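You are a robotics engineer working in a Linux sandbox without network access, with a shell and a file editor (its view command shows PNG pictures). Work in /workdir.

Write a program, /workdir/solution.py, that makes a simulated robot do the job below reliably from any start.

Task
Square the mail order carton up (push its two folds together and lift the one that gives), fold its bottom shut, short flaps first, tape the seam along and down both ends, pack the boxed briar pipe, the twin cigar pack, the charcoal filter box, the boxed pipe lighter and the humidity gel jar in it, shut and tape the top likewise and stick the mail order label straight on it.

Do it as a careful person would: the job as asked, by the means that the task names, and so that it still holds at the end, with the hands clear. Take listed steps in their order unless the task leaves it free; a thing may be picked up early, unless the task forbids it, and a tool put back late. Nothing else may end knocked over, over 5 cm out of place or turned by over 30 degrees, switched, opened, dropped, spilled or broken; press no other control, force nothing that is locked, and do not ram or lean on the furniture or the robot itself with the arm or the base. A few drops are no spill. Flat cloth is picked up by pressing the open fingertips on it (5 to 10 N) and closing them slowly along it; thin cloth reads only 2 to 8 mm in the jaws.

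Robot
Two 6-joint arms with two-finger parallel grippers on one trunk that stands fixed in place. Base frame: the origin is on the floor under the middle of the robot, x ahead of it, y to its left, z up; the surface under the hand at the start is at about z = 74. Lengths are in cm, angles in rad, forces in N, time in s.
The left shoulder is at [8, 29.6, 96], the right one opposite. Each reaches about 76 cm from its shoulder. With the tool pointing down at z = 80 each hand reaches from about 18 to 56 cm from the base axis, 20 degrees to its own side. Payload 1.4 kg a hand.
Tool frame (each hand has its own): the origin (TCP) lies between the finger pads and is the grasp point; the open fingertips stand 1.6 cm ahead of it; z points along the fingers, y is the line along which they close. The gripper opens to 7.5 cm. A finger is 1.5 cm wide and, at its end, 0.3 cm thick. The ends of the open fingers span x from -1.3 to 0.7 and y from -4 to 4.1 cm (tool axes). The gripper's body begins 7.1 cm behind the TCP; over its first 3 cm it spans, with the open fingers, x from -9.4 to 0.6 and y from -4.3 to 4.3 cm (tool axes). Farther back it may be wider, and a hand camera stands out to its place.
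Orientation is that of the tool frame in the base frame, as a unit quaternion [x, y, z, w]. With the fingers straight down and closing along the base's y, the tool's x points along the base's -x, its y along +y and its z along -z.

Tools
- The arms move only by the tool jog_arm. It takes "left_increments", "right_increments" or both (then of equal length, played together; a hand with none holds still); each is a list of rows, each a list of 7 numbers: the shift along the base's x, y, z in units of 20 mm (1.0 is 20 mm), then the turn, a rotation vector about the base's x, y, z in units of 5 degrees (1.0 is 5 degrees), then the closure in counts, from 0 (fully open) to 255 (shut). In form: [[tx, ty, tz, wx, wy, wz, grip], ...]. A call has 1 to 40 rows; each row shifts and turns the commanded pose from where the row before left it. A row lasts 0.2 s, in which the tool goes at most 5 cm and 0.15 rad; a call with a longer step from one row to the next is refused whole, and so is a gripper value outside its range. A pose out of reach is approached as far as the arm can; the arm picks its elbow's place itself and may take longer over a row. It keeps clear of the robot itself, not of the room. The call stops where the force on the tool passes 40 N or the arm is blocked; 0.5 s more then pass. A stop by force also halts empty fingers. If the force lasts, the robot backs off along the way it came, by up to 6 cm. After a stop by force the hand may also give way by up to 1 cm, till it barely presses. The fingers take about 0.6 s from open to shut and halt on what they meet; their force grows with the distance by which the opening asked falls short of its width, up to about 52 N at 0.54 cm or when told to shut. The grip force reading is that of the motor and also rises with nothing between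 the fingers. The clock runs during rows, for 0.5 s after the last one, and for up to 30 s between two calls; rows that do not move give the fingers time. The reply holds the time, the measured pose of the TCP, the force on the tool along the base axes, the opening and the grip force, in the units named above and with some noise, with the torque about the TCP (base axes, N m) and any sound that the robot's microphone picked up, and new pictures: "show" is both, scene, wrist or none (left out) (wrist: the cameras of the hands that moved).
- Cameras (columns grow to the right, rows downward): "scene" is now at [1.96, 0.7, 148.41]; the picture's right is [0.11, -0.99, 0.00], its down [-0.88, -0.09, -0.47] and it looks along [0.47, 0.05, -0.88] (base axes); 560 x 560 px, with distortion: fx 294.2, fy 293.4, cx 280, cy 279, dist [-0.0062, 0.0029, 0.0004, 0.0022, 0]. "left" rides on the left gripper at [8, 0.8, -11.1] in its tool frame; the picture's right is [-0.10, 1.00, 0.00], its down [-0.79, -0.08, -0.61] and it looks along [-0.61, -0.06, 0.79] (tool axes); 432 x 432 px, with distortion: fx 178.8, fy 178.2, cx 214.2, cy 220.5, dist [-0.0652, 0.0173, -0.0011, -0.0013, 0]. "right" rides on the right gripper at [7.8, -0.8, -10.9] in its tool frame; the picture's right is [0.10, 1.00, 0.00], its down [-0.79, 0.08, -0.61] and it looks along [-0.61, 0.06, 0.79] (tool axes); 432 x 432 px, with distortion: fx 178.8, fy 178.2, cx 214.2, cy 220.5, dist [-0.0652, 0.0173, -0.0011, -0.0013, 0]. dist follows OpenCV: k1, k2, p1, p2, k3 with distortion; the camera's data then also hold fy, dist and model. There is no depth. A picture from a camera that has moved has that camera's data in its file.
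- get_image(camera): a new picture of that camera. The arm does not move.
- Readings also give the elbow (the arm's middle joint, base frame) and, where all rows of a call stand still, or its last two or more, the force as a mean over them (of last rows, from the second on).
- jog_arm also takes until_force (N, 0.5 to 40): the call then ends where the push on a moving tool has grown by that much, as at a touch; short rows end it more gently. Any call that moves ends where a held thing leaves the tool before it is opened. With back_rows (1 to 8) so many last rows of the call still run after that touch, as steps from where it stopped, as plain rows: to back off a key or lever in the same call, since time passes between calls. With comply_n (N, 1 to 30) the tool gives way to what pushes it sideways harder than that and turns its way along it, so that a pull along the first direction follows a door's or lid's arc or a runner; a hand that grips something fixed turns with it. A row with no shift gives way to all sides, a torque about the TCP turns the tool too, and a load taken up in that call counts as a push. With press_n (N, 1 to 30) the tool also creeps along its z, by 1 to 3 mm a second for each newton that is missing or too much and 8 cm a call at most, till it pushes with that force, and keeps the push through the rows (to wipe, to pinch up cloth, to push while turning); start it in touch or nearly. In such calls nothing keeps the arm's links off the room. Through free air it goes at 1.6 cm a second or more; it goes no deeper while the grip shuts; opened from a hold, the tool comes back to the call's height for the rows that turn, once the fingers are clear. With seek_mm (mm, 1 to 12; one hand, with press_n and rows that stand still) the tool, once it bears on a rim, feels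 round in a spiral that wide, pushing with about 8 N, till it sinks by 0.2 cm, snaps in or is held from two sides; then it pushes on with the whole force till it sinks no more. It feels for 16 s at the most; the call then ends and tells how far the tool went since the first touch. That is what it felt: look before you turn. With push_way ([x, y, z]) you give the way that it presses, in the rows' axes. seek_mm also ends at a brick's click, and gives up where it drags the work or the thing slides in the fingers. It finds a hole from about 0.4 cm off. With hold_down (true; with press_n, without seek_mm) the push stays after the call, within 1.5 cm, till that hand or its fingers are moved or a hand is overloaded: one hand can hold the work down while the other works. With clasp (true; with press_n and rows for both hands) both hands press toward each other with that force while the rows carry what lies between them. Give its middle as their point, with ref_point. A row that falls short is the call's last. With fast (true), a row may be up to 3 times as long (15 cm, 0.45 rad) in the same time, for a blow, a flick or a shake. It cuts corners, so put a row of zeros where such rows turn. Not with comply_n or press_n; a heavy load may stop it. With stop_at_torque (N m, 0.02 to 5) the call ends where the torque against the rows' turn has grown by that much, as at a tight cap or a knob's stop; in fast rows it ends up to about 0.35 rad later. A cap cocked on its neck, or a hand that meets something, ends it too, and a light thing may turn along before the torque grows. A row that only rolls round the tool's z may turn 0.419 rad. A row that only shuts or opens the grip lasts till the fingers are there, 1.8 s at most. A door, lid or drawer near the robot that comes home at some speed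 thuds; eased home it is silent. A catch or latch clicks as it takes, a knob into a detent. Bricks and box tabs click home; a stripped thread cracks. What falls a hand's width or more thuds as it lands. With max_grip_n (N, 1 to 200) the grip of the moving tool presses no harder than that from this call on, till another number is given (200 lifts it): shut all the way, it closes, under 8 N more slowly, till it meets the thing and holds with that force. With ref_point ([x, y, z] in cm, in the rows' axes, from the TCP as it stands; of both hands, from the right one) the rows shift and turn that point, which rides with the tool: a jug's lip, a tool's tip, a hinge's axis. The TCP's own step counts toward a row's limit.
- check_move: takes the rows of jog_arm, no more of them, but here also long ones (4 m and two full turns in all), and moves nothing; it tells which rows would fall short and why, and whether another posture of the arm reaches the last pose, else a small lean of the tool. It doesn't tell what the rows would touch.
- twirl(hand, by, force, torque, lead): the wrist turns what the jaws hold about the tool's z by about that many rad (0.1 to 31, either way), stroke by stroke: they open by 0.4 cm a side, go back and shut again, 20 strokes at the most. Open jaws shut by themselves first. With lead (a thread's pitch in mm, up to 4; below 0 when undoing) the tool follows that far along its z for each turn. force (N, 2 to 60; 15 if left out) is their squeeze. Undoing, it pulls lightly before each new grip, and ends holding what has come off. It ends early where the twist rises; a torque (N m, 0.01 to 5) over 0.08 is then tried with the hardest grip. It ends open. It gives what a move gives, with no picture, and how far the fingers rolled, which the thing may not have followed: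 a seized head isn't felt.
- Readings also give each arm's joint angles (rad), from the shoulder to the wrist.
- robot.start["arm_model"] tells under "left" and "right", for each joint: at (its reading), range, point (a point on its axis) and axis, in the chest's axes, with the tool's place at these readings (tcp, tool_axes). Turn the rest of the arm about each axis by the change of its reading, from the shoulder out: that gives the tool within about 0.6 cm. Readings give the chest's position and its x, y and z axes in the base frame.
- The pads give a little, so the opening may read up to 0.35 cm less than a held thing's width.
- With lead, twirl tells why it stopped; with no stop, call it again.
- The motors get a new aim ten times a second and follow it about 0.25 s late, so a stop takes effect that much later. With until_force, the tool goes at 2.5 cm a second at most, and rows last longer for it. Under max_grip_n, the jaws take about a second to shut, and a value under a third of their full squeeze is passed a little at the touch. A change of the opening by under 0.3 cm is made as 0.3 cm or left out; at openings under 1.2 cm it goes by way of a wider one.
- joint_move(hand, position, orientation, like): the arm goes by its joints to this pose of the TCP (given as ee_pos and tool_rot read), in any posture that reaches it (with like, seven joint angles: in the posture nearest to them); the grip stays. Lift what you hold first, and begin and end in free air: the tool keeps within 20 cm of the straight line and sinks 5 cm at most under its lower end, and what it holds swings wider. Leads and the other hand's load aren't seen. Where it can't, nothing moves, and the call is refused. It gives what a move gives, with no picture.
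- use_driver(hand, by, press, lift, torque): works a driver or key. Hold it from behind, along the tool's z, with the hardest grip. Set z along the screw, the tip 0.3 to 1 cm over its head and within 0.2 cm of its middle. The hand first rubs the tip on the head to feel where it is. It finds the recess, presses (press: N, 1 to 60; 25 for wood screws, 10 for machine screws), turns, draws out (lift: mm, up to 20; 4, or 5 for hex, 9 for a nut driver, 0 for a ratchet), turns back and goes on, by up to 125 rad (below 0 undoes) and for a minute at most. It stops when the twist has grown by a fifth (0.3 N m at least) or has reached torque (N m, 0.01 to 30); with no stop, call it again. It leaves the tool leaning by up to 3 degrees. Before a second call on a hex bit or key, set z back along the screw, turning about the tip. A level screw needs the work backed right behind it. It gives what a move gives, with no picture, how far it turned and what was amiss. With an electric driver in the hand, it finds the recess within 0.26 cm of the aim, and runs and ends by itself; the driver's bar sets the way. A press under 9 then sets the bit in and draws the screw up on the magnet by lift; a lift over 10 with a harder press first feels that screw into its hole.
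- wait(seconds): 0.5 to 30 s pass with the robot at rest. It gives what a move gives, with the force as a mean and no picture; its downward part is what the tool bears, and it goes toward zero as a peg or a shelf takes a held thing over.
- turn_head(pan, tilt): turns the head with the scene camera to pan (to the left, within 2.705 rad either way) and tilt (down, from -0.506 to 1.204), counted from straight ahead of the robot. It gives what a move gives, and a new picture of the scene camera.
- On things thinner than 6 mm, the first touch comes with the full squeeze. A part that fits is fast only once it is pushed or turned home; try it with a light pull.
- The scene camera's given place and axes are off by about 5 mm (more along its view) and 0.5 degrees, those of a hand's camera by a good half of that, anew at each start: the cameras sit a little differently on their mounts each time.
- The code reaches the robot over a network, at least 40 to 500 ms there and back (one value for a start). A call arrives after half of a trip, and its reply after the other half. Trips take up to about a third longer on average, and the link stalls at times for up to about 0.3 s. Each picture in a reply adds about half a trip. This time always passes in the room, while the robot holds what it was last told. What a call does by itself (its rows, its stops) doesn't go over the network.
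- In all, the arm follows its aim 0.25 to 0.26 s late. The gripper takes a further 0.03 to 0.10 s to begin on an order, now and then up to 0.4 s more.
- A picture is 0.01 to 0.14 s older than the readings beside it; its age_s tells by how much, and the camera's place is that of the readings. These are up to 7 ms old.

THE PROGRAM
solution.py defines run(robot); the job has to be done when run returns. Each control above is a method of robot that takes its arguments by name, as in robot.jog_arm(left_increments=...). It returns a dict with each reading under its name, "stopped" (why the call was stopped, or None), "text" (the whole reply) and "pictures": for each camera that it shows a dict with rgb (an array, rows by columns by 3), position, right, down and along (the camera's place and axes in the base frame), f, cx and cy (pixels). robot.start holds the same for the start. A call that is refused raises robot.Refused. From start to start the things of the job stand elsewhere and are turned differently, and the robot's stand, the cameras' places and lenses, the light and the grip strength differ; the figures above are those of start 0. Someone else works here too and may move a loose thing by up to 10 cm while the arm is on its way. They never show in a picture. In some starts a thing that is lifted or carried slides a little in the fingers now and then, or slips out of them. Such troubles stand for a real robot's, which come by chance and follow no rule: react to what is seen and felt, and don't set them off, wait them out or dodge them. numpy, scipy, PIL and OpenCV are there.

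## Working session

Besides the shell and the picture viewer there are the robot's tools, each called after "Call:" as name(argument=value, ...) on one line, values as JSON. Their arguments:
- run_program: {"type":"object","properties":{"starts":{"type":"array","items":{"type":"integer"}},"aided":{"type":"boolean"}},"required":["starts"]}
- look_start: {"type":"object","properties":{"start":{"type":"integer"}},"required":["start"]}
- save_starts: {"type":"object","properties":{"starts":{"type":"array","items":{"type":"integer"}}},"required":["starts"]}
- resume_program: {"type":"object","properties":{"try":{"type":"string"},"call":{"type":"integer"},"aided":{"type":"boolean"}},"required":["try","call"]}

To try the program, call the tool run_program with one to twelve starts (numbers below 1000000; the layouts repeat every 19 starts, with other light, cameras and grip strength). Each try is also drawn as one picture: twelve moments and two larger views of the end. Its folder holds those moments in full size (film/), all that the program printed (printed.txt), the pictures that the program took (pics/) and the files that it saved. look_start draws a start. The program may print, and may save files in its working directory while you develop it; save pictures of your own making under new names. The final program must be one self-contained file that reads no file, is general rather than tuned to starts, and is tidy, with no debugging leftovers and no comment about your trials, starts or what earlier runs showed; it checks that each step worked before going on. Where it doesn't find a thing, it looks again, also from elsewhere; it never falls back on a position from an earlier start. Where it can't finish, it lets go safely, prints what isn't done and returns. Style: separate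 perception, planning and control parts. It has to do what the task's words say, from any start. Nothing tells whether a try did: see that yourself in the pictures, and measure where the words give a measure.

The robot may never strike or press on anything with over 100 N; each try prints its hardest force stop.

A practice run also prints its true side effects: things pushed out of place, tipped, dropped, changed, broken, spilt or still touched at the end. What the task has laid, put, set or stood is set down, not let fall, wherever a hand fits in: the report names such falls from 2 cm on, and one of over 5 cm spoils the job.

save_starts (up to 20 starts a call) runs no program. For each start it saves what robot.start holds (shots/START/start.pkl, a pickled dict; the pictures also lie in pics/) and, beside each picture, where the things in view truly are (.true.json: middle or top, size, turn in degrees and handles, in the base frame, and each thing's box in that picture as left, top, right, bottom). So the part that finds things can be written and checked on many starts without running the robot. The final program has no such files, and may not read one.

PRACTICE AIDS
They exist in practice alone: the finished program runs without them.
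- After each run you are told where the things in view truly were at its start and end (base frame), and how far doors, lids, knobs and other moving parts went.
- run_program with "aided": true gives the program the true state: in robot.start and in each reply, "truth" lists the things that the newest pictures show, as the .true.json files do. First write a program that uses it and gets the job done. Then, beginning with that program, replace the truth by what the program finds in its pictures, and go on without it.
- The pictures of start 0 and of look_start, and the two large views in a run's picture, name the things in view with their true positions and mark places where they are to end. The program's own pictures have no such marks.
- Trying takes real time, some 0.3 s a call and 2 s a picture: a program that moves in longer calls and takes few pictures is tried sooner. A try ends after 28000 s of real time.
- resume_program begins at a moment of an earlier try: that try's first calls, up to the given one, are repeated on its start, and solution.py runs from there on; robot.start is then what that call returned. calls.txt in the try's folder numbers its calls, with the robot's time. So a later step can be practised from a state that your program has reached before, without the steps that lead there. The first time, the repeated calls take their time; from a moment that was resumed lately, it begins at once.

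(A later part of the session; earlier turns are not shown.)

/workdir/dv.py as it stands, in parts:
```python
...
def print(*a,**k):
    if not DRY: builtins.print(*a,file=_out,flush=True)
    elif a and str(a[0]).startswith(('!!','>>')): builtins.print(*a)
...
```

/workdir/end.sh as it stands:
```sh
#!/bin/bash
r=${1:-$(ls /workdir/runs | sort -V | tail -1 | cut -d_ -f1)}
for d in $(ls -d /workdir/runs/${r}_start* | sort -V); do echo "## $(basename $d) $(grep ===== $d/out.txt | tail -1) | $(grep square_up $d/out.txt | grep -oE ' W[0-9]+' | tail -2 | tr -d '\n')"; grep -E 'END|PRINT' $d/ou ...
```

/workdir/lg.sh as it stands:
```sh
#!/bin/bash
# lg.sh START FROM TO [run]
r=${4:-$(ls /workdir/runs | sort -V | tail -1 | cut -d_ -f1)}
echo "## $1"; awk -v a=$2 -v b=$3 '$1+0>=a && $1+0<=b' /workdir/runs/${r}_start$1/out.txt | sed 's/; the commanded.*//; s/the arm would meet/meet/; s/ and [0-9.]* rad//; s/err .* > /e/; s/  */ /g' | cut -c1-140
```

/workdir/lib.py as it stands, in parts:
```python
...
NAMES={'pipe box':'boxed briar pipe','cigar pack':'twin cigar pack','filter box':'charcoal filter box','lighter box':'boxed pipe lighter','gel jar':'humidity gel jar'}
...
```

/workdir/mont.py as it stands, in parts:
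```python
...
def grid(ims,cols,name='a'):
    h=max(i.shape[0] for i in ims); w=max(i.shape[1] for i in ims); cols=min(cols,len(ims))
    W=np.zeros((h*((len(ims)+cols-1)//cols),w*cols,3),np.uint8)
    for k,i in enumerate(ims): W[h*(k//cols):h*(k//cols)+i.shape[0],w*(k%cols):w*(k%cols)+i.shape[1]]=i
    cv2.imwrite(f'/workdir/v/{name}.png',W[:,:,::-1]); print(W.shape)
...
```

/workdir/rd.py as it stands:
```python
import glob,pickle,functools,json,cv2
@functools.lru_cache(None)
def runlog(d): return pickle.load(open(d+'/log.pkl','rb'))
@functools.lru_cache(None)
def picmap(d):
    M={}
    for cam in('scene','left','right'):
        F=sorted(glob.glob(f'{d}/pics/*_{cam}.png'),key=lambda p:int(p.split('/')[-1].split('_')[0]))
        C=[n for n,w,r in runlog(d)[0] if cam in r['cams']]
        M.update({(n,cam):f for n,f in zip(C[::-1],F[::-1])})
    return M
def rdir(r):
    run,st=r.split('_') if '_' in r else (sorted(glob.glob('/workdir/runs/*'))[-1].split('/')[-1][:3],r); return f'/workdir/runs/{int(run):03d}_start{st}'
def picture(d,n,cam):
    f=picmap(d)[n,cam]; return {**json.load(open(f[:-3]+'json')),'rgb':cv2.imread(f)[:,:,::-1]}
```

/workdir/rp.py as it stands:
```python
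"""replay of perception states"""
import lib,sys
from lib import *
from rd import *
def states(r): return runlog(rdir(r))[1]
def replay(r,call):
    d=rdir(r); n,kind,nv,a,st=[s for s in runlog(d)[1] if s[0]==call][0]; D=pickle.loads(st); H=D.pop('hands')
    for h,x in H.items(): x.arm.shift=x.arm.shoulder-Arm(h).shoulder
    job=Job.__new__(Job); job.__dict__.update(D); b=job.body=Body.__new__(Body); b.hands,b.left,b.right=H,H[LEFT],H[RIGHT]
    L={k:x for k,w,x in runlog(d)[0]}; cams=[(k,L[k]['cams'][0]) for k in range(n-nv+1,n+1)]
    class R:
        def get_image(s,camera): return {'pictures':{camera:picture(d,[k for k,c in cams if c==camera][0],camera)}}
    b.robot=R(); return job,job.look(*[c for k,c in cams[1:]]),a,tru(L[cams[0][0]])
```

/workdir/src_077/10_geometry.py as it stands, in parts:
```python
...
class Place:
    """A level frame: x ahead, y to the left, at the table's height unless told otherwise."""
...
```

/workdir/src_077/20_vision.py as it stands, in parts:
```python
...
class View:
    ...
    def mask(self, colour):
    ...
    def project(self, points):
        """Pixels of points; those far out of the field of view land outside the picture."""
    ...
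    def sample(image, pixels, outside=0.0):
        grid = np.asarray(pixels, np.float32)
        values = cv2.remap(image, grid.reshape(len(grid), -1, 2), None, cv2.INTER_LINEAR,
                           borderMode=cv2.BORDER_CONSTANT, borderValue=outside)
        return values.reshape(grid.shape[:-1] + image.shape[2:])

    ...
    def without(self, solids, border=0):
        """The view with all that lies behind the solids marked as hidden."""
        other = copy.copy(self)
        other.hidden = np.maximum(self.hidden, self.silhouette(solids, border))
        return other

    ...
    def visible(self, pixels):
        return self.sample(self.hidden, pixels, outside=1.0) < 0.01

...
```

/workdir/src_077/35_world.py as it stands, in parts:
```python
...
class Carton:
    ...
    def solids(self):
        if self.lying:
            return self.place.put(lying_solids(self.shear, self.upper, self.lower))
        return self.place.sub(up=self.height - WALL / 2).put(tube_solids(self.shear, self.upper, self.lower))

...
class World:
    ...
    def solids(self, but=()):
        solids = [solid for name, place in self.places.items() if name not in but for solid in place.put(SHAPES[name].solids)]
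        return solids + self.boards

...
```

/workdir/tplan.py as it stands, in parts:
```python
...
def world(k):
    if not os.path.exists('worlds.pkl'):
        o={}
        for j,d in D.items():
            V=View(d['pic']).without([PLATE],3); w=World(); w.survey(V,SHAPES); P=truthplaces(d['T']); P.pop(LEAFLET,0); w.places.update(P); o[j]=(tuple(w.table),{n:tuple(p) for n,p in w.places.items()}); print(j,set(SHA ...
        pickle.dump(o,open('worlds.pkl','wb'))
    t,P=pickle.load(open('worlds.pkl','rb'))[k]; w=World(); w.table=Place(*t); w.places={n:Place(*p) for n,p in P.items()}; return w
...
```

Call:
run_program(starts=[29,32,36,37,27,22,21,25,34,23,31,35], aided=true)

```text
start 29: the program ran to its end; ended at 1331 s after 613 calls; force stops 0; side effects: none; picture: runs/077_start29/film.png
truly, at the start (base frame, cm): mail order carton middle [40.7, -4.7, 74.2], turned -95.0 degrees; boxed briar pipe middle [62.9, -18.9, 75.9], turned -102.0 degrees; mail order carton inside top [36.2, -4.3, 82.8], turned -95.0 degrees; twin cigar pack middle [66.2, 7.6, 75.3], turned 164.0 degrees; charcoal filter box middle [57.0, 22.9, 75.7], turned 102.0 degrees; boxed pipe lighter middle [67.3, -3.5, 75.4], turned -131.0 degrees; humidity gel jar middle [65.0, 21.0, 75.9], turned -21.0 degrees; mail order label middle [63.2, -53.0, 81.5], turned -111.0 degrees; mail order carton back bottom flap middle [29.8, -20.8, 75.2], turned to 0.0 degrees (shut 90.0, open 0.0); mail order carton back wall middle [39.2, -21.6, 75.2], turned to 178.0 degrees (shut 90.0, open 0.0); mail order carton front bottom flap middle [31.3, -3.9, 74.2], turned to 0.0 degrees (shut 90.0, open 0.0); mail order carton left bottom flap middle [32.1, 0.1, 74.9], turned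 to 0.0 degrees (shut 90.0, open 0.0); mail order carton left wall middle [41.0, -0.7, 74.9], turned to 2.0 degrees (shut 90.0, open 0.0); mail order carton back top flap middle [48.5, -22.5, 75.2], turned to 0.0 degrees (shut 90.0, open 0.0); mail order carton front top flap middle [50.0, -5.5, 74.2], turned to 0.0 degrees (shut 90.0, open 0.0); mail order carton left top flap middle [50.0, -1.5, 74.9], turned to 0.0 degrees (shut 90.0, open 0.0)
truly, at the end (base frame, cm): mail order carton middle [50.5, 4.5, 79.2], turned -29.0 degrees; mail order label middle [47.4, -0.1, 84.5], turned -120.0 degrees; red tape gun middle [40.0, -54.7, 76.9], turned -2.0 degrees; mail order carton left top flap middle [39.1, 1.0, 83.9], turned to 90.0 degrees (shut 90.0, open 0.0)
truly, parts that move: mail order carton back bottom flap turns from 90 (shut) to 0 (open) degrees: 0 at the start, -4.5 to 90 on the way, 90 at the end; mail order carton back wall turns from 90 (shut) to 0 (open) degrees: 178 at the start, 70.1 to 178 on the way, 90.5 at the end; mail order carton front bottom flap turns from 90 (shut) to 0 (open) degrees: 0 at the start, 0 to 90.3 on the way, 90 at the end; mail order carton left bottom flap turns from 90 (shut) to 0 (open) degrees: 0 at the start, 0 to 134.8 on the way, 89.7 at the end; mail order carton left wall turns from 90 (shut) to 0 (open) degrees: 2 at the start, 2 to 109.9 on the way, 89.5 at the end; mail order carton back top flap turns from 90 (shut) to 0 (open) degrees: 0 at the start, -1.9 to 90.3 on the way, 90.2 at the end; mail order carton front top flap turns from 90 (shut) to 0 (open) degrees: 0 at the start, -2.5 to 90.3 on the way, 90.2 at the end; mail order carton left top flap turns from 90 (shut) to 0 (open) degrees: 0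 at the start, -1.3 to 114.8 on the way, 90 at the end

start 32: the program ran to its end; ended at 1255 s after 501 calls; force stops 0; side effects: none; picture: runs/077_start32/film.png
truly, at the start (base frame, cm): mail order carton middle [42.6, 4.1, 74.2], turned -101.0 degrees; boxed briar pipe middle [51.7, 35.2, 75.9], turned -85.0 degrees; mail order carton inside top [38.3, 5.0, 82.8], turned -101.0 degrees; twin cigar pack middle [43.8, 31.0, 75.3], turned -93.0 degrees; charcoal filter box middle [35.2, 28.3, 75.7], turned -115.0 degrees; boxed pipe lighter middle [30.2, 41.8, 75.4], turned 45.0 degrees; humidity gel jar middle [25.6, 32.8, 75.9], turned -81.0 degrees; mail order label middle [68.4, -28.1, 81.5], turned -104.0 degrees; mail order carton back bottom flap middle [30.1, -10.7, 75.2], turned to 0.0 degrees (shut 90.0, open 0.0); mail order carton front bottom flap middle [33.4, 6.0, 74.2], turned to 0.0 degrees (shut 90.0, open 0.0); mail order carton left bottom flap middle [34.6, 9.8, 74.9], turned to 0.0 degrees (shut 90.0, open 0.0); mail order carton back wall middle [39.3, -12.5, 75.2], turned to 178.0 degrees (shut 90.0, open 0.0); mail order carton left wall middle [43.4, 8.0, 74.9], turned to 2.0 degrees (shut 90.0, open 0.0); mail order carton back top flap middle [48.4, -14.4, 75.2], turned to 0.0 degrees (shut 90.0, open 0.0); mail order carton front top flap middle [51.8, 2.2, 74.2], turned to 0.0 degrees (shut 90.0, open 0.0); mail order carton left top flap middle [52.3, 6.2, 74.9], turned to 0.0 degrees (shut 90.0, open 0.0)
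truly, at the end (base frame, cm): mail order carton middle [49.8, -4.5, 79.2], turned -40.0 degrees; mail order label middle [46.4, -8.3, 84.5], turned -131.0 degrees; red tape gun middle [45.6, -43.7, 76.9], turned 36.0 degrees
truly, parts that move: mail order carton back bottom flap turns from 90 (shut) to 0 (open) degrees: 0 at the start, -7.4 to 90.3 on the way, 90 at the end; mail order carton front bottom flap turns from 90 (shut) to 0 (open) degrees: 0 at the start, -0.2 to 90.3 on the way, 90 at the end; mail order carton left bottom flap turns from 90 (shut) to 0 (open) degrees: 0 at the start, 0 to 132.6 on the way, 89.7 at the end; mail order carton back wall turns from 90 (shut) to 0 (open) degrees: 178 at the start, 68.7 to 178 on the way, 91.5 at the end; mail order carton left wall turns from 90 (shut) to 0 (open) degrees: 2 at the start, 2 to 111.3 on the way, 88.5 at the end; mail order carton back top flap turns from 90 (shut) to 0 (open) degrees: 0 at the start, -0.6 to 90.3 on the way, 90.2 at the end; mail order carton front top flap turns from 90 (shut) to 0 (open) degrees: 0 at the start, -3.6 to 90.3 on the way, 90.2 at the end; mail order carton left top flap turns from 90 (shut) to 0 (open) degrees: 0 at the start, -1.3 to 119.8 on the way, 90 at the end

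start 36: the program ran to its end; ended at 656 s after 262 calls; force stops 0; side effects: none; picture: runs/077_start36/film.png
truly, at the start (base frame, cm): boxed briar pipe middle [43.2, -30.4, 75.9], turned -130.0 degrees; mail order carton inside top [21.7, -16.9, 82.8], turned -122.0 degrees; twin cigar pack middle [50.5, -4.4, 75.3], turned -139.0 degrees; charcoal filter box middle [42.5, 3.3, 75.7], turned 90.0 degrees; boxed pipe lighter middle [31.0, 13.5, 75.4], turned -137.0 degrees; humidity gel jar middle [41.9, 16.0, 75.9], turned 11.0 degrees; mail order label middle [20.4, -59.2, 81.5], turned -122.0 degrees; mail order carton back top flap middle [24.3, -38.6, 75.2], turned to 0.0 degrees (shut 90.0, open 0.0); mail order carton front top flap middle [33.4, -24.2, 74.2], turned to 0.0 degrees (shut 90.0, open 0.0); mail order carton left top flap middle [35.2, -20.6, 74.9], turned to 0.0 degrees (shut 90.0, open 0.0); mail order carton back wall middle [16.4, -33.6, 75.2], turned to 178.0 degrees (shut 90.0, open 0.0); mail order carton left wall middle [27.6, -15.8, 74.9], turned to 2.0 degrees (shut 90.0, open 0.0); mail order carton back bottom flap middle [8.5, -28.6, 75.2], turned to 0.0 degrees (shut 90.0, open 0.0); mail order carton front bottom flap middle [17.5, -14.2, 74.2], turned to 0.0 degrees (shut 90.0, open 0.0); mail order carton left bottom flap middle [20.0, -11.0, 74.9], turned to 0.0 degrees (shut 90.0, open 0.0); carton leaflet middle [57.0, -42.1, 87.3], turned -122.0 degrees
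truly, at the end (base frame, cm): mail order carton middle [24.4, -12.9, 87.6], turned -86.0 degrees; boxed briar pipe middle [61.5, 19.3, 75.9], turned -30.0 degrees; mail order carton inside top [33.0, -12.3, 92.1], turned -86.0 degrees; twin cigar pack middle [44.4, 31.3, 75.3], turned 151.0 degrees; charcoal filter box middle [49.8, 19.1, 75.7], turned 90.0 degrees; boxed pipe lighter middle [37.5, 24.2, 75.4], turned -120.0 degrees; humidity gel jar middle [65.1, 6.6, 75.9], turned 47.0 degrees; mail order label middle [20.4, -59.2, 81.5], turned -122.0 degrees; label feeder middle [22.6, -60.6, 77.7], turned -122.0 degrees; mail order carton right bottom flap middle [33.7, -20.8, 92.8], turned to 83.5 degrees (shut 90.0, open 0.0); mail order carton front bottom flap middle [26.5, -12.8, 96.5], turned to 28.8 degrees (shut 90.0, open 0.0); mail order carton left wall middle [32.1, 0.3, 87.6], turned to 89.1 degrees (shut 90.0, open 0.0); red tape gun middle [0.1, -63.0, 76.9], turned -22.0 degrees; mail order carton left bottom flap middle [32.4, -4.0, 92.6], turned to 86.4 degrees (shut 90.0, open 0.0); mail order carton back bottom flap middle [41.3, -11.9, 97.0], turned to 5.3 degrees (shut 90.0, open 0.0)
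truly, parts that move: mail order carton back top flap turns from 90 (shut) to 0 (open) degrees: 0 at the start, -1.4 to 1.3 on the way, 0.9 at the end; mail order carton front top flap turns from 90 (shut) to 0 (open) degrees: 0 at the start, 0 to 4.1 on the way, 0.8 at the end; mail order carton left top flap turns from 90 (shut) to 0 (open) degrees: 0 at the start, -1.2 to 0 on the way, -1.2 at the end; mail order carton back wall turns from 90 (shut) to 0 (open) degrees: 178 at the start, 65.4 to 178 on the way, 90.9 at the end; mail order carton left wall turns from 90 (shut) to 0 (open) degrees: 2 at the start, 2 to 114.6 on the way, 89.1 at the end; mail order carton back bottom flap turns from 90 (shut) to 0 (open) degrees: 0 at the start, -5.9 to 16.1 on the way, 5.3 at the end; mail order carton front bottom flap turns from 90 (shut) to 0 (open) degrees: 0 at the start, -0.8 to 54.8 on the way, 28.8 at the end; mail order carton left bottom flap turns from 90 (shut) to 0 (open) degrees: 0 at the start, 0 to 131.8 on the way, 86.4 at the end

start 37: the program ran to its end; ended at 1124 s after 510 calls; force stops 0; side effects: none; picture: runs/077_start37/film.png
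truly, at the start (base frame, cm): mail order carton middle [38.4, -10.3, 74.2], turned -80.0 degrees; boxed briar pipe middle [45.8, 10.4, 75.9], turned -172.0 degrees; mail order carton inside top [34.0, -11.1, 82.8], turned -80.0 degrees; twin cigar pack middle [52.7, 26.2, 75.3], turned -56.0 degrees; charcoal filter box middle [63.5, 8.4, 75.7], turned -64.0 degrees; boxed pipe lighter middle [29.7, 24.9, 75.4], turned -89.0 degrees; humidity gel jar middle [30.0, 9.6, 75.9], turned 98.0 degrees; mail order label middle [62.6, -40.3, 81.5], turned -115.0 degrees; mail order carton front bottom flap middle [29.2, -11.9, 74.2], turned to 0.0 degrees (shut 90.0, open 0.0); mail order carton left bottom flap middle [28.9, -7.9, 74.9], turned to 0.0 degrees (shut 90.0, open 0.0); mail order carton left wall middle [37.7, -6.4, 74.9], turned to 2.0 degrees (shut 90.0, open 0.0); mail order carton back bottom flap middle [32.1, -28.7, 75.2], turned to 0.0 degrees (shut 90.0, open 0.0); mail order carton back wall middle [41.4, -27.0, 75.2], turned to 178.0 degrees (shut 90.0, open 0.0); mail order carton left top flap middle [46.6, -4.8, 74.9], turned to 0.0 degrees (shut 90.0, open 0.0); mail order carton front top flap middle [47.7, -8.7, 74.2], turned to 0.0 degrees (shut 90.0, open 0.0); mail order carton back top flap middle [50.6, -25.4, 75.2], turned to 0.0 degrees (shut 90.0, open 0.0)
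truly, at the end (base frame, cm): mail order carton middle [51.0, 0.2, 79.2], turned -26.0 degrees; mail order label middle [48.2, -4.9, 84.6], turned -117.0 degrees
truly, parts that move: mail order carton front bottom flap turns from 90 (shut) to 0 (open) degrees: 0 at the start, -0.3 to 90.3 on the way, 90 at the end; mail order carton left bottom flap turns from 90 (shut) to 0 (open) degrees: 0 at the start, 0 to 132.1 on the way, 89.7 at the end; mail order carton left wall turns from 90 (shut) to 0 (open) degrees: 2 at the start, 2 to 112.1 on the way, 88.4 at the end; mail order carton back bottom flap turns from 90 (shut) to 0 (open) degrees: 0 at the start, -4.6 to 90 on the way, 90 at the end; mail order carton back wall turns from 90 (shut) to 0 (open) degrees: 178 at the start, 67.9 to 178 on the way, 91.6 at the end; mail order carton left top flap turns from 90 (shut) to 0 (open) degrees: 0 at the start, -1.3 to 120.2 on the way, 89.9 at the end; mail order carton front top flap turns from 90 (shut) to 0 (open) degrees: 0 at the start, -4.3 to 90.1 on the way, 90.1 at the end; mail order carton back top flap turns from 90 (shut) to 0 (open) degrees: 0 at the start, -1.1 to 90.3 on the way, 90.1 at the end

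start 27: the program ran to its end; ended at 978 s after 429 calls; force stops 0; side effects: none; picture: runs/077_start27/film.png
truly, at the start (base frame, cm): boxed briar pipe middle [67.5, 20.6, 75.9], turned 70.0 degrees; mail order carton inside top [37.9, 0.8, 82.8], turned -102.0 degrees; twin cigar pack middle [57.3, 33.3, 75.3], turned -64.0 degrees; charcoal filter box middle [67.0, -2.5, 75.7], turned -136.0 degrees; boxed pipe lighter middle [43.1, 29.0, 75.4], turned -3.0 degrees; humidity gel jar middle [42.1, 19.1, 75.9], turned 162.0 degrees; mail order label middle [60.5, -36.8, 81.5], turned -101.0 degrees; mail order carton left bottom flap middle [34.3, 5.6, 74.9], turned to 0.0 degrees (shut 90.0, open 0.0); mail order carton left wall middle [43.1, 3.8, 74.9], turned to 2.0 degrees (shut 90.0, open 0.0); mail order carton front bottom flap middle [33.1, 1.8, 74.2], turned to 0.0 degrees (shut 90.0, open 0.0); mail order carton left top flap middle [51.9, 1.9, 74.9], turned to 0.0 degrees (shut 90.0, open 0.0); red tape gun middle [50.4, -54.5, 76.9], turned -3.0 degrees; mail order carton front top flap middle [51.5, -2.1, 74.2], turned to 0.0 degrees (shut 90.0, open 0.0); mail order carton right bottom flap middle [29.1, -18.8, 74.5], turned to -0.0 degrees (shut 90.0, open 0.0); mail order carton right wall middle [37.9, -20.7, 74.5], turned to 2.0 degrees (shut 90.0, open 0.0); mail order carton back bottom flap middle [29.5, -14.8, 75.2], turned to 0.0 degrees (shut 90.0, open 0.0)
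truly, at the end (base frame, cm): mail order carton middle [46.5, 4.0, 79.2], turned -97.0 degrees; boxed briar pipe middle [34.3, 2.2, 76.6], turned 81.0 degrees; mail order carton inside top [37.9, 5.1, 74.8], turned -97.0 degrees; twin cigar pack middle [40.2, 1.6, 76.0], turned 85.0 degrees; charcoal filter box middle [50.9, 21.0, 75.7], turned 66.0 degrees; boxed pipe lighter middle [43.1, 29.0, 75.4], turned -3.0 degrees; humidity gel jar middle [39.5, -3.3, 79.3], turned 21.0 degrees; mail order label middle [60.5, -36.8, 81.5], turned -101.0 degrees; mail order carton left top flap middle [39.4, 17.6, 88.2], turned to -1.2 degrees (shut 90.0, open 0.0); mail order carton back top flap middle [29.3, 5.9, 88.6], turned to 0.9 degrees (shut 90.0, open 0.0); mail order carton left wall middle [39.4, 17.5, 79.2], turned to 89.0 degrees (shut 90.0, open 0.0); mail order carton front top flap middle [46.6, 4.0, 88.6], turned to -1.5 degrees (shut 90.0, open 0.0); mail order carton left bottom flap middle [39.0, 13.2, 74.6], turned to 89.9 degrees (shut 90.0, open 0.0); mail order carton back wall middle [29.2, 5.9, 79.2], turned to 91.0 degrees (shut 90.0, open 0.0)
truly, parts that move: mail order carton left bottom flap turns from 90 (shut) to 0 (open) degrees: 0 at the start, 0 to 138.7 on the way, 89.9 at the end; mail order carton left wall turns from 90 (shut) to 0 (open) degrees: 2 at the start, 2 to 111.6 on the way, 89 at the end; mail order carton front bottom flap turns from 90 (shut) to 0 (open) degrees: 0 at the start, 0 to 90.3 on the way, 90.2 at the end; mail order carton left top flap turns from 90 (shut) to 0 (open) degrees: 0 at the start, -1.4 to 2.3 on the way, -1.2 at the end; mail order carton front top flap turns from 90 (shut) to 0 (open) degrees: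 0 at the start, -3 to 6.1 on the way, -1.5 at the end; mail order carton right bottom flap turns from 90 (shut) to 0 (open) degrees: -0 at the start, -0 to 152.3 on the way, 89.9 at the end; mail order carton right wall turns from 90 (shut) to 0 (open) degrees: 2 at the start, 2 to 111.6 on the way, 89 at the end; mail order carton back bottom flap turns from 90 (shut) to 0 (open) degrees: 0 at the start, -6.6 to 90.3 on the way, 90.2 at the end

start 22: the program ran to its end; ended at 1027 s after 465 calls; force stops 0; side effects: none; picture: runs/077_start22/film.png
truly, at the start (base frame, cm): mail order carton middle [35.8, -1.9, 74.2], turned -73.0 degrees; boxed briar pipe middle [60.2, 18.3, 75.9], turned -73.0 degrees; mail order carton inside top [31.5, -3.1, 82.8], turned -73.0 degrees; twin cigar pack middle [45.4, 31.7, 75.3], turned -93.0 degrees; charcoal filter box middle [27.0, 17.0, 75.7], turned -42.0 degrees; boxed pipe lighter middle [34.5, 32.0, 75.4], turned -76.0 degrees; humidity gel jar middle [25.4, 28.4, 75.9], turned 32.0 degrees; mail order label middle [70.6, -31.0, 81.5], turned -67.0 degrees; mail order carton front bottom flap middle [26.8, -4.5, 74.2], turned to 0.0 degrees (shut 90.0, open 0.0); mail order carton back bottom flap middle [31.6, -20.8, 75.2], turned to 0.0 degrees (shut 90.0, open 0.0); mail order carton left bottom flap middle [26.0, -0.6, 74.9], turned to 0.0 degrees (shut 90.0, open 0.0); mail order carton back wall middle [40.6, -18.2, 75.2], turned to 178.0 degrees (shut 90.0, open 0.0); mail order carton left wall middle [34.7, 2.0, 74.9], turned to 2.0 degrees (shut 90.0, open 0.0); mail order carton front top flap middle [44.8, 0.8, 74.2], turned to 0.0 degrees (shut 90.0, open 0.0); mail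 order carton back top flap middle [49.6, -15.5, 75.2], turned to 0.0 degrees (shut 90.0, open 0.0); mail order carton left top flap middle [43.3, 4.5, 74.9], turned to 0.0 degrees (shut 90.0, open 0.0)
truly, at the end (base frame, cm): mail order label middle [47.2, -4.4, 84.6], turned -118.0 degrees
truly, parts that move: mail order carton front bottom flap turns from 90 (shut) to 0 (open) degrees: 0 at the start, 0 to 90.3 on the way, 90 at the end; mail order carton back bottom flap turns from 90 (shut) to 0 (open) degrees: 0 at the start, -5.8 to 90.3 on the way, 90 at the end; mail order carton left bottom flap turns from 90 (shut) to 0 (open) degrees: 0 at the start, 0 to 139.4 on the way, 89.7 at the end; mail order carton back wall turns from 90 (shut) to 0 (open) degrees: 178 at the start, 67 to 178 on the way, 90.5 at the end; mail order carton left wall turns from 90 (shut) to 0 (open) degrees: 2 at the start, 2 to 113 on the way, 89.5 at the end; mail order carton front top flap turns from 90 (shut) to 0 (open) degrees: 0 at the start, -3.6 to 90.3 on the way, 90.2 at the end; mail order carton back top flap turns from 90 (shut) to 0 (open) degrees: 0 at the start, 0 to 90.3 on the way, 90.2 at the end; mail order carton left top flap turns from 90 (shut) to 0 (open) degrees: 0 at the start, -1.2 to 119.7 on the way, 90 at the end

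start 21: the program ran to its end; ended at 1210 s after 544 calls; force stops 0; side effects: none; picture: runs/077_start21/film.png
truly, at the start (base frame, cm): mail order carton middle [47.9, -8.3, 74.2], turned -83.0 degrees; boxed briar pipe middle [69.9, 3.8, 75.9], turned -16.0 degrees; mail order carton inside top [43.5, -8.9, 82.8], turned -83.0 degrees; twin cigar pack middle [54.0, 27.5, 75.3], turned -89.0 degrees; charcoal filter box middle [52.2, 12.1, 75.7], turned -156.0 degrees; boxed pipe lighter middle [38.0, 33.1, 75.4], turned -170.0 degrees; humidity gel jar middle [42.4, 9.7, 75.9], turned 122.0 degrees; mail order label middle [70.1, -32.8, 81.5], turned -85.0 degrees; mail order carton front bottom flap middle [38.6, -9.5, 74.2], turned to 0.0 degrees (shut 90.0, open 0.0); mail order carton left bottom flap middle [38.5, -5.5, 74.9], turned to 0.0 degrees (shut 90.0, open 0.0); mail order carton back bottom flap middle [40.8, -26.3, 75.2], turned to 0.0 degrees (shut 90.0, open 0.0); mail order carton left wall middle [47.4, -4.3, 74.9], turned to 2.0 degrees (shut 90.0, open 0.0); mail order carton back wall middle [50.1, -25.1, 75.2], turned to 178.0 degrees (shut 90.0, open 0.0); mail order carton left top flap middle [56.3, -3.1, 74.9], turned to 0.0 degrees (shut 90.0, open 0.0); mail order carton front top flap middle [57.2, -7.1, 74.2], turned to 0.0 degrees (shut 90.0, open 0.0); mail order carton back top flap middle [59.4, -23.9, 75.2], turned to 0.0 degrees (shut 90.0, open 0.0)
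truly, at the end (base frame, cm): mail order carton middle [54.1, -1.8, 79.2], turned -31.0 degrees; mail order label middle [51.0, -6.0, 84.5], turned -122.0 degrees
truly, parts that move: mail order carton front bottom flap turns from 90 (shut) to 0 (open) degrees: 0 at the start, -0.3 to 90.3 on the way, 90 at the end; mail order carton left bottom flap turns from 90 (shut) to 0 (open) degrees: 0 at the start, 0 to 139.5 on the way, 89.7 at the end; mail order carton back bottom flap turns from 90 (shut) to 0 (open) degrees: 0 at the start, -6.4 to 90.3 on the way, 90 at the end; mail order carton left wall turns from 90 (shut) to 0 (open) degrees: 2 at the start, 2 to 111.3 on the way, 88.5 at the end; mail order carton back wall turns from 90 (shut) to 0 (open) degrees: 178 at the start, 68.7 to 178 on the way, 91.5 at the end; mail order carton left top flap turns from 90 (shut) to 0 (open) degrees: 0 at the start, -1.9 to 114.3 on the way, 90 at the end; mail order carton front top flap turns from 90 (shut) to 0 (open) degrees: 0 at the start, -3.4 to 90.3 on the way, 90.2 at the end; mail order carton back top flap turns from 90 (shut) to 0 (open) degrees: 0 at the start, 0 to 90.3 on the way, 90.2 at the end

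start 25: the program ran to its end; ended at 120 s after 68 calls; force stops 0; side effects: none; picture: runs/077_start25/film.png
truly, at the start (base frame, cm): mail order carton middle [47.5, -6.1, 74.2], turned -66.0 degrees; boxed briar pipe middle [71.6, 19.8, 75.9], turned 85.0 degrees; mail order carton inside top [43.4, -7.9, 82.8], turned -66.0 degrees; twin cigar pack middle [68.7, -0.6, 75.3], turned 82.0 degrees; charcoal filter box middle [52.1, 18.3, 75.7], turned -137.0 degrees; boxed pipe lighter middle [41.7, 35.7, 75.4], turned 104.0 degrees; humidity gel jar middle [51.3, 30.2, 75.9], turned -9.0 degrees; mail order label middle [66.1, -38.1, 81.5], turned -120.0 degrees; mail order carton right bottom flap middle [47.6, -28.9, 74.5], turned to -0.0 degrees (shut 90.0, open 0.0); mail order carton back bottom flap middle [45.7, -25.4, 75.2], turned to 0.0 degrees (shut 90.0, open 0.0); red tape gun middle [54.0, -56.3, 76.9], turned -16.0 degrees
truly, at the end (base frame, cm): mail order carton middle [47.5, -6.1, 74.2], turned -66.0 degrees; boxed briar pipe middle [71.6, 19.8, 75.9], turned 85.0 degrees; mail order carton inside top [43.4, -7.9, 82.8], turned -66.0 degrees; twin cigar pack middle [68.7, -0.6, 75.3], turned 82.0 degrees; charcoal filter box middle [52.1, 18.3, 75.7], turned -137.0 degrees; boxed pipe lighter middle [41.7, 35.7, 75.4], turned 104.0 degrees; humidity gel jar middle [51.3, 30.2, 75.9], turned -9.0 degrees; mail order label middle [66.1, -38.1, 81.5], turned -120.0 degrees
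truly, parts that move: mail order carton right bottom flap turns from 90 (shut) to 0 (open) degrees: -0 at the start, -0 to -0 on the way, -0 at the end; mail order carton back bottom flap turns from 90 (shut) to 0 (open) degrees: 0 at the start, 0 to 0 on the way, 0 at the end; mail order carton back wall turns from 90 (shut) to 0 (open) degrees: 178 at the start, 178 to 178 on the way, 178 at the end; mail order carton front bottom flap turns from 90 (shut) to 0 (open) degrees: 0 at the start, 0 to 0 on the way, 0 at the end; mail order carton left bottom flap turns from 90 (shut) to 0 (open) degrees: 0 at the start, 0 to 0 on the way, 0 at the end; mail order carton back top flap turns from 90 (shut) to 0 (open) degrees: 0 at the start, 0 to 0 on the way, 0 at the end; mail order carton left wall turns from 90 (shut) to 0 (open) degrees: 2 at the start, 2 to 2 on the way, 2 at the end; mail order carton left top flap turns from 90 (shut) to 0 (open) degrees: 0 at the start, 0 to 0 on the way, 0 at the end

start 34: the program ran to its end; ended at 1118 s after 517 calls; force stops 0; side effects: none; picture: runs/077_start34/film.png
truly, at the start (base frame, cm): mail order carton middle [44.0, -17.1, 74.2], turned -97.0 degrees; boxed briar pipe middle [65.8, 3.0, 75.9], turned 126.0 degrees; mail order carton inside top [39.6, -16.6, 82.8], turned -97.0 degrees; twin cigar pack middle [42.6, 4.9, 75.3], turned 126.0 degrees; charcoal filter box middle [47.6, 18.2, 75.7], turned -102.0 degrees; boxed pipe lighter middle [51.9, 27.2, 75.4], turned 63.0 degrees; humidity gel jar middle [62.7, 22.4, 75.9], turned 127.0 degrees; mail order label middle [68.0, -50.2, 81.5], turned -114.0 degrees; mail order carton front bottom flap middle [34.7, -16.0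, 74.2], turned to 0.0 degrees (shut 90.0, open 0.0); mail order carton left bottom flap middle [35.5, -12.1, 74.9], turned to 0.0 degrees (shut 90.0, open 0.0); mail order carton back bottom flap middle [32.6, -32.8, 75.2], turned to 0.0 degrees (shut 90.0, open 0.0); mail order carton left wall middle [44.5, -13.2, 74.9], turned to 2.0 degrees (shut 90.0, open 0.0); mail order carton back wall middle [41.9, -34.0, 75.2], turned to 178.0 degrees (shut 90.0, open 0.0); mail order carton front top flap middle [53.3, -18.3, 74.2], turned to 0.0 degrees (shut 90.0, open 0.0); mail order carton left top flap middle [53.4, -14.3, 74.9], turned to 0.0 degrees (shut 90.0, open 0.0); mail order carton back top flap middle [51.2, -35.2, 75.2], turned to 0.0 degrees (shut 90.0, open 0.0)
truly, at the end (base frame, cm): mail order carton middle [55.6, 1.4, 79.2], turned -38.0 degrees; boxed briar pipe middle [51.1, -10.3, 76.6], turned 141.0 degrees; twin cigar pack middle [56.4, -6.6, 76.0], turned 141.0 degrees; charcoal filter box middle [52.8, -4.1, 79.0], turned -38.0 degrees; boxed pipe lighter middle [49.6, -8.9, 79.8], turned -38.0 degrees; humidity gel jar middle [57.8, -8.1, 79.3], turned 124.0 degrees; mail order label middle [68.0, -50.2, 81.5], turned -114.0 degrees
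truly, parts that move: mail order carton front bottom flap turns from 90 (shut) to 0 (open) degrees: 0 at the start, 0 to 90.3 on the way, 90 at the end; mail order carton left bottom flap turns from 90 (shut) to 0 (open) degrees: 0 at the start, -0.1 to 136.1 on the way, 89.7 at the end; mail order carton back bottom flap turns from 90 (shut) to 0 (open) degrees: 0 at the start, -5.9 to 90 on the way, 90 at the end; mail order carton left wall turns from 90 (shut) to 0 (open) degrees: 2 at the start, 2 to 110.5 on the way, 88.7 at the end; mail order carton back wall turns from 90 (shut) to 0 (open) degrees: 178 at the start, 69.5 to 178 on the way, 91.3 at the end; mail order carton front top flap turns from 90 (shut) to 0 (open) degrees: 0 at the start, -2.6 to 83.9 on the way, 48.7 at the end; mail order carton left top flap turns from 90 (shut) to 0 (open) degrees: 0 at the start, -1.7 to 112.9 on the way, 88.2 at the end; mail order carton back top flap turns from 90 (shut) to 0 (open) degrees: 0 at the start, 0 to 90.3 on the way, 52.7 at the end

start 23: the program ran to its end; ended at 1312 s after 579 calls; force stops 0; side effects: none; picture: runs/077_start23/film.png
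truly, at the start (base frame, cm): mail order carton middle [36.9, -7.0, 74.2], turned -103.0 degrees; boxed briar pipe middle [62.3, 22.0, 75.9], turned -152.0 degrees; mail order carton inside top [32.6, -6.0, 82.8], turned -103.0 degrees; twin cigar pack middle [48.9, 15.9, 75.3], turned -107.0 degrees; charcoal filter box middle [63.4, 7.5, 75.7], turned -89.0 degrees; boxed pipe lighter middle [50.1, 30.6, 75.4], turned 0.0 degrees; humidity gel jar middle [39.5, 21.4, 75.9], turned 48.0 degrees; mail order label middle [45.2, -46.4, 81.5], turned -103.0 degrees; mail order carton back bottom flap middle [23.9, -21.4, 75.2], turned to 0.0 degrees (shut 90.0, open 0.0); mail order carton back wall middle [33.1, -23.6, 75.2], turned to 178.0 degrees (shut 90.0, open 0.0); mail order carton front bottom flap middle [27.8, -4.9, 74.2], turned to 0.0 degrees (shut 90.0, open 0.0); mail order carton left bottom flap middle [29.1, -1.1, 74.9], turned to 0.0 degrees (shut 90.0, open 0.0); mail order carton left wall middle [37.8, -3.1, 74.9], turned to 2.0 degrees (shut 90.0, open 0.0); mail order carton back top flap middle [42.2, -25.7, 75.2], turned to 0.0 degrees (shut 90.0, open 0.0); mail order carton front top flap middle [46.1, -9.1, 74.2], turned to 0.0 degrees (shut 90.0, open 0.0); mail order carton left top flap middle [46.6, -5.1, 74.9], turned to 0.0 degrees (shut 90.0, open 0.0)
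truly, at the end (base frame, cm): mail order carton middle [48.6, -6.6, 79.2], turned -46.0 degrees; mail order label middle [44.8, -9.9, 84.5], turned -137.0 degrees; red tape gun middle [29.2, -58.2, 76.9], turned 1.0 degrees; label feeder middle [47.8, -47.0, 77.7], turned -103.0 degrees
truly, parts that move: mail order carton back bottom flap turns from 90 (shut) to 0 (open) degrees: 0 at the start, -4.4 to 90 on the way, 90 at the end; mail order carton back wall turns from 90 (shut) to 0 (open) degrees: 178 at the start, 69.8 to 178 on the way, 91.5 at the end; mail order carton front bottom flap turns from 90 (shut) to 0 (open) degrees: 0 at the start, -0.2 to 90.3 on the way, 90 at the end; mail order carton left bottom flap turns from 90 (shut) to 0 (open) degrees: 0 at the start, 0 to 131.8 on the way, 89.7 at the end; mail order carton left wall turns from 90 (shut) to 0 (open) degrees: 2 at the start, 2 to 110.2 on the way, 88.5 at the end; mail order carton back top flap turns from 90 (shut) to 0 (open) degrees: 0 at the start, -2.3 to 90.3 on the way, 90.2 at the end; mail order carton front top flap turns from 90 (shut) to 0 (open) degrees: 0 at the start, -3.1 to 90.3 on the way, 90.2 at the end; mail order carton left top flap turns from 90 (shut) to 0 (open) degrees: 0 at the start, -1.4 to 112.3 on the way, 90 at the end

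start 31: the program ran to its end; ended at 1068 s after 472 calls; force stops 0; side effects: none; picture: runs/077_start31/film.png
truly, at the start (base frame, cm): mail order carton middle [34.0, -8.7, 74.2], turned -100.0 degrees; boxed briar pipe middle [57.9, 16.9, 75.9], turned 105.0 degrees; mail order carton inside top [29.6, -8.0, 82.8], turned -100.0 degrees; twin cigar pack middle [44.7, 14.8, 75.3], turned -104.0 degrees; charcoal filter box middle [33.4, 10.9, 75.7], turned 151.0 degrees; boxed pipe lighter middle [59.3, 3.3, 75.4], turned -159.0 degrees; humidity gel jar middle [29.4, 21.6, 75.9], turned -65.0 degrees; mail order label middle [44.4, -47.6, 81.5], turned -100.0 degrees; mail order carton left bottom flap middle [25.8, -3.2, 74.9], turned to 0.0 degrees (shut 90.0, open 0.0); mail order carton left wall middle [34.7, -4.8, 74.9], turned to 2.0 degrees (shut 90.0, open 0.0); mail order carton back wall middle [31.0, -25.5, 75.2], turned to 178.0 degrees (shut 90.0, open 0.0); mail order carton back bottom flap middle [21.8, -23.9, 75.2], turned to 0.0 degrees (shut 90.0, open 0.0); mail order carton front bottom flap middle [24.7, -7.1, 74.2], turned to 0.0 degrees (shut 90.0, open 0.0); mail order carton left top flap middle [43.5, -6.3, 74.9], turned to 0.0 degrees (shut 90.0, open 0.0); mail order carton back top flap middle [40.3, -27.1, 75.2], turned to 0.0 degrees (shut 90.0, open 0.0); mail order carton front top flap middle [43.2, -10.4, 74.2], turned to 0.0 degrees (shut 90.0, open 0.0)
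truly, at the end (base frame, cm): mail order carton middle [46.2, -11.7, 79.2], turned -52.0 degrees; mail order label middle [42.1, -14.6, 84.6], turned -142.0 degrees; red tape gun middle [27.1, -59.3, 76.9], turned -2.0 degrees; label feeder middle [47.0, -48.1, 77.7], turned -100.0 degrees; mail order carton back top flap middle [36.2, -20.1, 84.3], turned to 90.2 degrees (shut 90.0, open 0.0); mail order carton back wall middle [32.8, -22.8, 79.2], turned to 91.6 degrees (shut 90.0, open 0.0)
truly, parts that move: mail order carton left bottom flap turns from 90 (shut) to 0 (open) degrees: 0 at the start, 0 to 133.3 on the way, 89.7 at the end; mail order carton left wall turns from 90 (shut) to 0 (open) degrees: 2 at the start, 2 to 110.3 on the way, 88.4 at the end; mail order carton back wall turns from 90 (shut) to 0 (open) degrees: 178 at the start, 69.7 to 178 on the way, 91.6 at the end; mail order carton back bottom flap turns from 90 (shut) to 0 (open) degrees: 0 at the start, -6.2 to 90.3 on the way, 90 at the end; mail order carton front bottom flap turns from 90 (shut) to 0 (open) degrees: 0 at the start, -0.2 to 90.3 on the way, 90 at the end; mail order carton left top flap turns from 90 (shut) to 0 (open) degrees: 0 at the start, -1.4 to 119.9 on the way, 89.9 at the end; mail order carton back top flap turns from 90 (shut) to 0 (open) degrees: 0 at the start, 0 to 90.3 on the way, 90.2 at the end; mail order carton front top flap turns from 90 (shut) to 0 (open) degrees: 0 at the start, -3.7 to 90.2 on the way, 90.2 at the end

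start 35: the program ran to its end; ended at 1188 s after 515 calls; force stops 0; side effects: none; picture: runs/077_start35/film.png
truly, at the start (base frame, cm): boxed briar pipe middle [65.8, 5.6, 75.9], turned 116.0 degrees; mail order carton inside top [36.0, -12.1, 82.8], turned -102.0 degrees; twin cigar pack middle [48.3, 4.9, 75.3], turned 176.0 degrees; charcoal filter box middle [61.5, -6.4, 75.7], turned -61.0 degrees; boxed pipe lighter middle [54.2, 21.8, 75.4], turned 12.0 degrees; humidity gel jar middle [30.5, 13.1, 75.9], turned -5.0 degrees; mail order label middle [49.1, -52.4, 81.5], turned -102.0 degrees; mail order carton back wall middle [36.7, -29.6, 75.2], turned to 178.0 degrees (shut 90.0, open 0.0); mail order carton back bottom flap middle [27.5, -27.6, 75.2], turned to 0.0 degrees (shut 90.0, open 0.0); mail order carton back top flap middle [45.8, -31.7, 75.2], turned to 0.0 degrees (shut 90.0, open 0.0); mail order carton front bottom flap middle [31.2, -11.0, 74.2], turned to 0.0 degrees (shut 90.0, open 0.0); mail order carton left wall middle [41.2, -9.1, 74.9], turned to 2.0 degrees (shut 90.0, open 0.0); mail order carton left bottom flap middle [32.4, -7.2, 74.9], turned to 0.0 degrees (shut 90.0, open 0.0); mail order carton front top flap middle [49.5, -15.1, 74.2], turned to 0.0 degrees (shut 90.0, open 0.0); mail order carton left top flap middle [50.0, -11.1, 74.9], turned to 0.0 degrees (shut 90.0, open 0.0); label feeder middle [51.6, -52.9, 77.7], turned -102.0 degrees
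truly, at the end (base frame, cm): mail order carton middle [50.3, -6.6, 79.2], turned -39.0 degrees; mail order label middle [46.4, -10.2, 84.5], turned -128.0 degrees; red tape gun middle [31.7, -62.9, 76.9], turned 0.0 degrees; label feeder middle [51.7, -52.9, 77.7], turned -102.0 degrees
truly, parts that move: mail order carton back wall turns from 90 (shut) to 0 (open) degrees: 178 at the start, 68.8 to 178 on the way, 90.8 at the end; mail order carton back bottom flap turns from 90 (shut) to 0 (open) degrees: 0 at the start, -5.1 to 90.1 on the way, 90 at the end; mail order carton back top flap turns from 90 (shut) to 0 (open) degrees: 0 at the start, -2.3 to 90.3 on the way, 90.2 at the end; mail order carton front bottom flap turns from 90 (shut) to 0 (open) degrees: 0 at the start, -0.3 to 90.3 on the way, 90 at the end; mail order carton left wall turns from 90 (shut) to 0 (open) degrees: 2 at the start, 2 to 111.2 on the way, 89.2 at the end; mail order carton left bottom flap turns from 90 (shut) to 0 (open) degrees: 0 at the start, 0 to 131.1 on the way, 89.7 at the end; mail order carton front top flap turns from 90 (shut) to 0 (open) degrees: 0 at the start, -3.2 to 90.2 on the way, 90.2 at the end; mail order carton left top flap turns from 90 (shut) to 0 (open) degrees: 0 at the start, -1.4 to 113.1 on the way, 89.9 at the end
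```

```bash
cd /workdir; ./end.sh
```

```text
## 077_start21 525 ===== 14 put the tape gun back |  W111 W46
391 PRINT Trouble: a flap did not fold.
541 END ok
## 077_start22 443 ===== 14 put the tape gun back |  W113 W47
459 END ok
## 077_start23 572 ===== 14 put the tape gun back |  W110 W44
228 PRINT Trouble: the bottom is not taped from end to end.
271 PRINT Trouble: the bottom is not taped from end to end.
573 END ok
## 077_start25 0 ===== 0 look round | 
27 PRINT Trouble: not found: cigar pack.
40 PRINT Trouble: not found: cigar pack.
53 PRINT Trouble: not found: cigar pack.
66 PRINT Trouble: not found: cigar pack.
67 END TROUBLE not found: cigar pack
## 077_start27 343 ===== 9 pack the filter box |  W112 W46
368 PRINT Trouble: the filter box is not in the fingers.
387 PRINT Trouble: the filter box has left the fingers.
405 PRINT Trouble: the filter box has left the fingers.
425 PRINT Trouble: the filter box is not in the fingers.
428 END TROUBLE the filter box is not in the fingers
## 077_start29 594 ===== 14 put the tape gun back |  W110 W44
610 END ok
## 077_start31 465 ===== 14 put the tape gun back |  W110 W45
466 END ok
## 077_start32 494 ===== 14 put the tape gun back |  W111 W46
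196 PRINT Trouble: the bottom is not taped from end to end.
495 END ok
## 077_start34 445 ===== 12 tape the top |  W110 W45
144 PRINT Trouble: a flap did not fold.
461 PRINT Trouble: stopped in row 6 (right hand): the held thing left the tool; the commanded pose is now the measured one.
488 PRINT Trouble: the tape does not stick.
505 PRINT Trouble: the flap is not in the fingers.
513 PRINT Trouble: the flap is not in the fingers.
516 END TROUBLE the flap is not in the fingers
## 077_start35 508 ===== 14 put the tape gun back |  W111 W46
509 END ok
## 077_start36 166 ===== 3 fold the bottom shut |  W115 W49
231 PRINT Trouble: a flap did not fold.
242 PRINT Trouble: the flap is not in the fingers.
250 PRINT Trouble: the flap is not in the fingers.
258 PRINT Trouble: the flap is not in the fingers.
261 END TROUBLE the flap is not in the fingers
## 077_start37 491 ===== 14 put the tape gun back |  W112 W46
59 PRINT Trouble: stopped in row 18 (left hand): the held thing left the tool; the commanded pose is now the measured one.
507 END ok
```

```bash
cd /workdir && export OMP_NUM_THREADS=1; ./lg.sh 25 0 45; cat > t.py <<'EOF'
from rp import *
S=[s for s in states('077_25')]; print([(s[0],s[1]) for s in S][:8])
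ims=[]
for c in [s[0] for s in S][:6]:
    job,views,a,T=replay('077_25',c); v=views[0]; t=T.get(NAMES[CIGARS])
    if not t: continue
    p=Place(*t['centre'][:2],t['yaw']); P,=p.put([SHAPES[CIGARS].inside]); px=v.project(P); h=v.sample(v.hsv,px)
    print(c,np.round(np.percentile(h,(20,50,80),axis=0).T,2).tolist(),v.sample(v.mask('ivory'),px).mean(),v.visible(px).mean())
    x,y=np.int32(px.mean(0)); s=np.s_[max(y-60,0):max(y-60,0)+120,max(x-70,0):max(x-70,0)+140]
    hid=v.without(job.world.solids(but=(CIGARS,))).hidden
    ims+=[cv2.resize(np.uint8(np.clip(i[s],0,1)*255),None,fx=2.4,fy=2.4,interpolation=0) for i in (v.rgb*.85,np.dstack([v.mask('ivory'),v.mask('ivory'),hid]))]
grid(ims,4)
EOF
python3 t.py
```

```text
## 25
0 ===== 0 look round
18 SURVEY missing ['flat carton', 'cigar pack'] lab(-2.9,1.7,-0.8) pip(-2.7,0.2,-2.2) gel(-1.8,0.4,0.0) fil(-1.8,0.7,-1.0) lig(-1.5,0.5,0.1)
20 attempt31/find54 R(-0.2,0.1,0.1) 
21 SURVEY missing ['cigar pack'] cig(7.1,-70.5,3.3)
23 attempt31/find54 L(0.1,-0.2,0.5) R(0.3,0.1,0.3) 
24 SURVEY missing ['cigar pack'] cig(7.1,-70.5,3.3)
26 attempt31/find54 L(0.1,-0.2,0.4) 
27 SURVEY missing ['cigar pack'] cig(7.1,-70.5,3.3)
27 PRINT Trouble: not found: cigar pack.
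28 attempt35/let_go230 
31 SURVEY missing ['flat carton', 'cigar pack'] lab(-2.9,1.7,-0.7) pip(-2.6,0.2,-3.1) gel(-1.8,0.4,0.0) fil(-1.8,0.6,-1.0) lig(-1.5,0.5,-0.4
33 attempt31/find54 R(-0.0,-0.1,-0.1) 
34 SURVEY missing ['cigar pack'] cig(7.1,-70.5,3.3)
36 attempt31/find54 L(-0.2,-0.2,-0.1) R(0.0,0.0,0.3) 
37 SURVEY missing ['cigar pack'] cig(7.1,-70.5,3.3)
39 attempt31/find54 L(-0.1,0.2,-0.1) 
40 SURVEY missing ['cigar pack'] cig(7.1,-70.5,3.3)
40 PRINT Trouble: not found: cigar pack.
41 attempt35/let_go230 
44 SURVEY missing ['flat carton', 'cigar pack'] lab(-2.9,1.7,-0.6) pip(-2.7,0.2,-3.1) gel(-1.8,0.4,0.0) fil(-1.8,0.6,-0.9) lig(-1.5,0.5,-0.9
[(3, 'survey'), (18, 'survey'), (21, 'survey'), (24, 'survey'), (27, 'survey'), (31, 'survey'), (34, 'survey'), (37, 'survey')]
3 [[41.14, 66.0, 108.04], [0.01, 0.01, 0.02], [0.88, 0.91, 0.97]] 0.0 1.0
18 [[41.85, 58.57, 218.84], [0.01, 0.01, 0.02], [0.88, 0.91, 0.96]] 0.0 1.0
21 [[102.22, 140.33, 201.92], [0.01, 0.01, 0.05], [0.9, 0.95, 0.99]] 0.07039063 1.0
24 [[35.33, 50.47, 97.36], [0.01, 0.02, 0.02], [0.86, 0.91, 0.98]] 0.0 1.0
27 [[39.32, 81.85, 223.02], [0.01, 0.01, 0.02], [0.88, 0.91, 0.98]] 0.0 1.0
31 [[40.54, 62.14, 215.67], [0.01, 0.01, 0.02], [0.88, 0.91, 0.99]] 0.0 1.0
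(864, 1344, 3)
```

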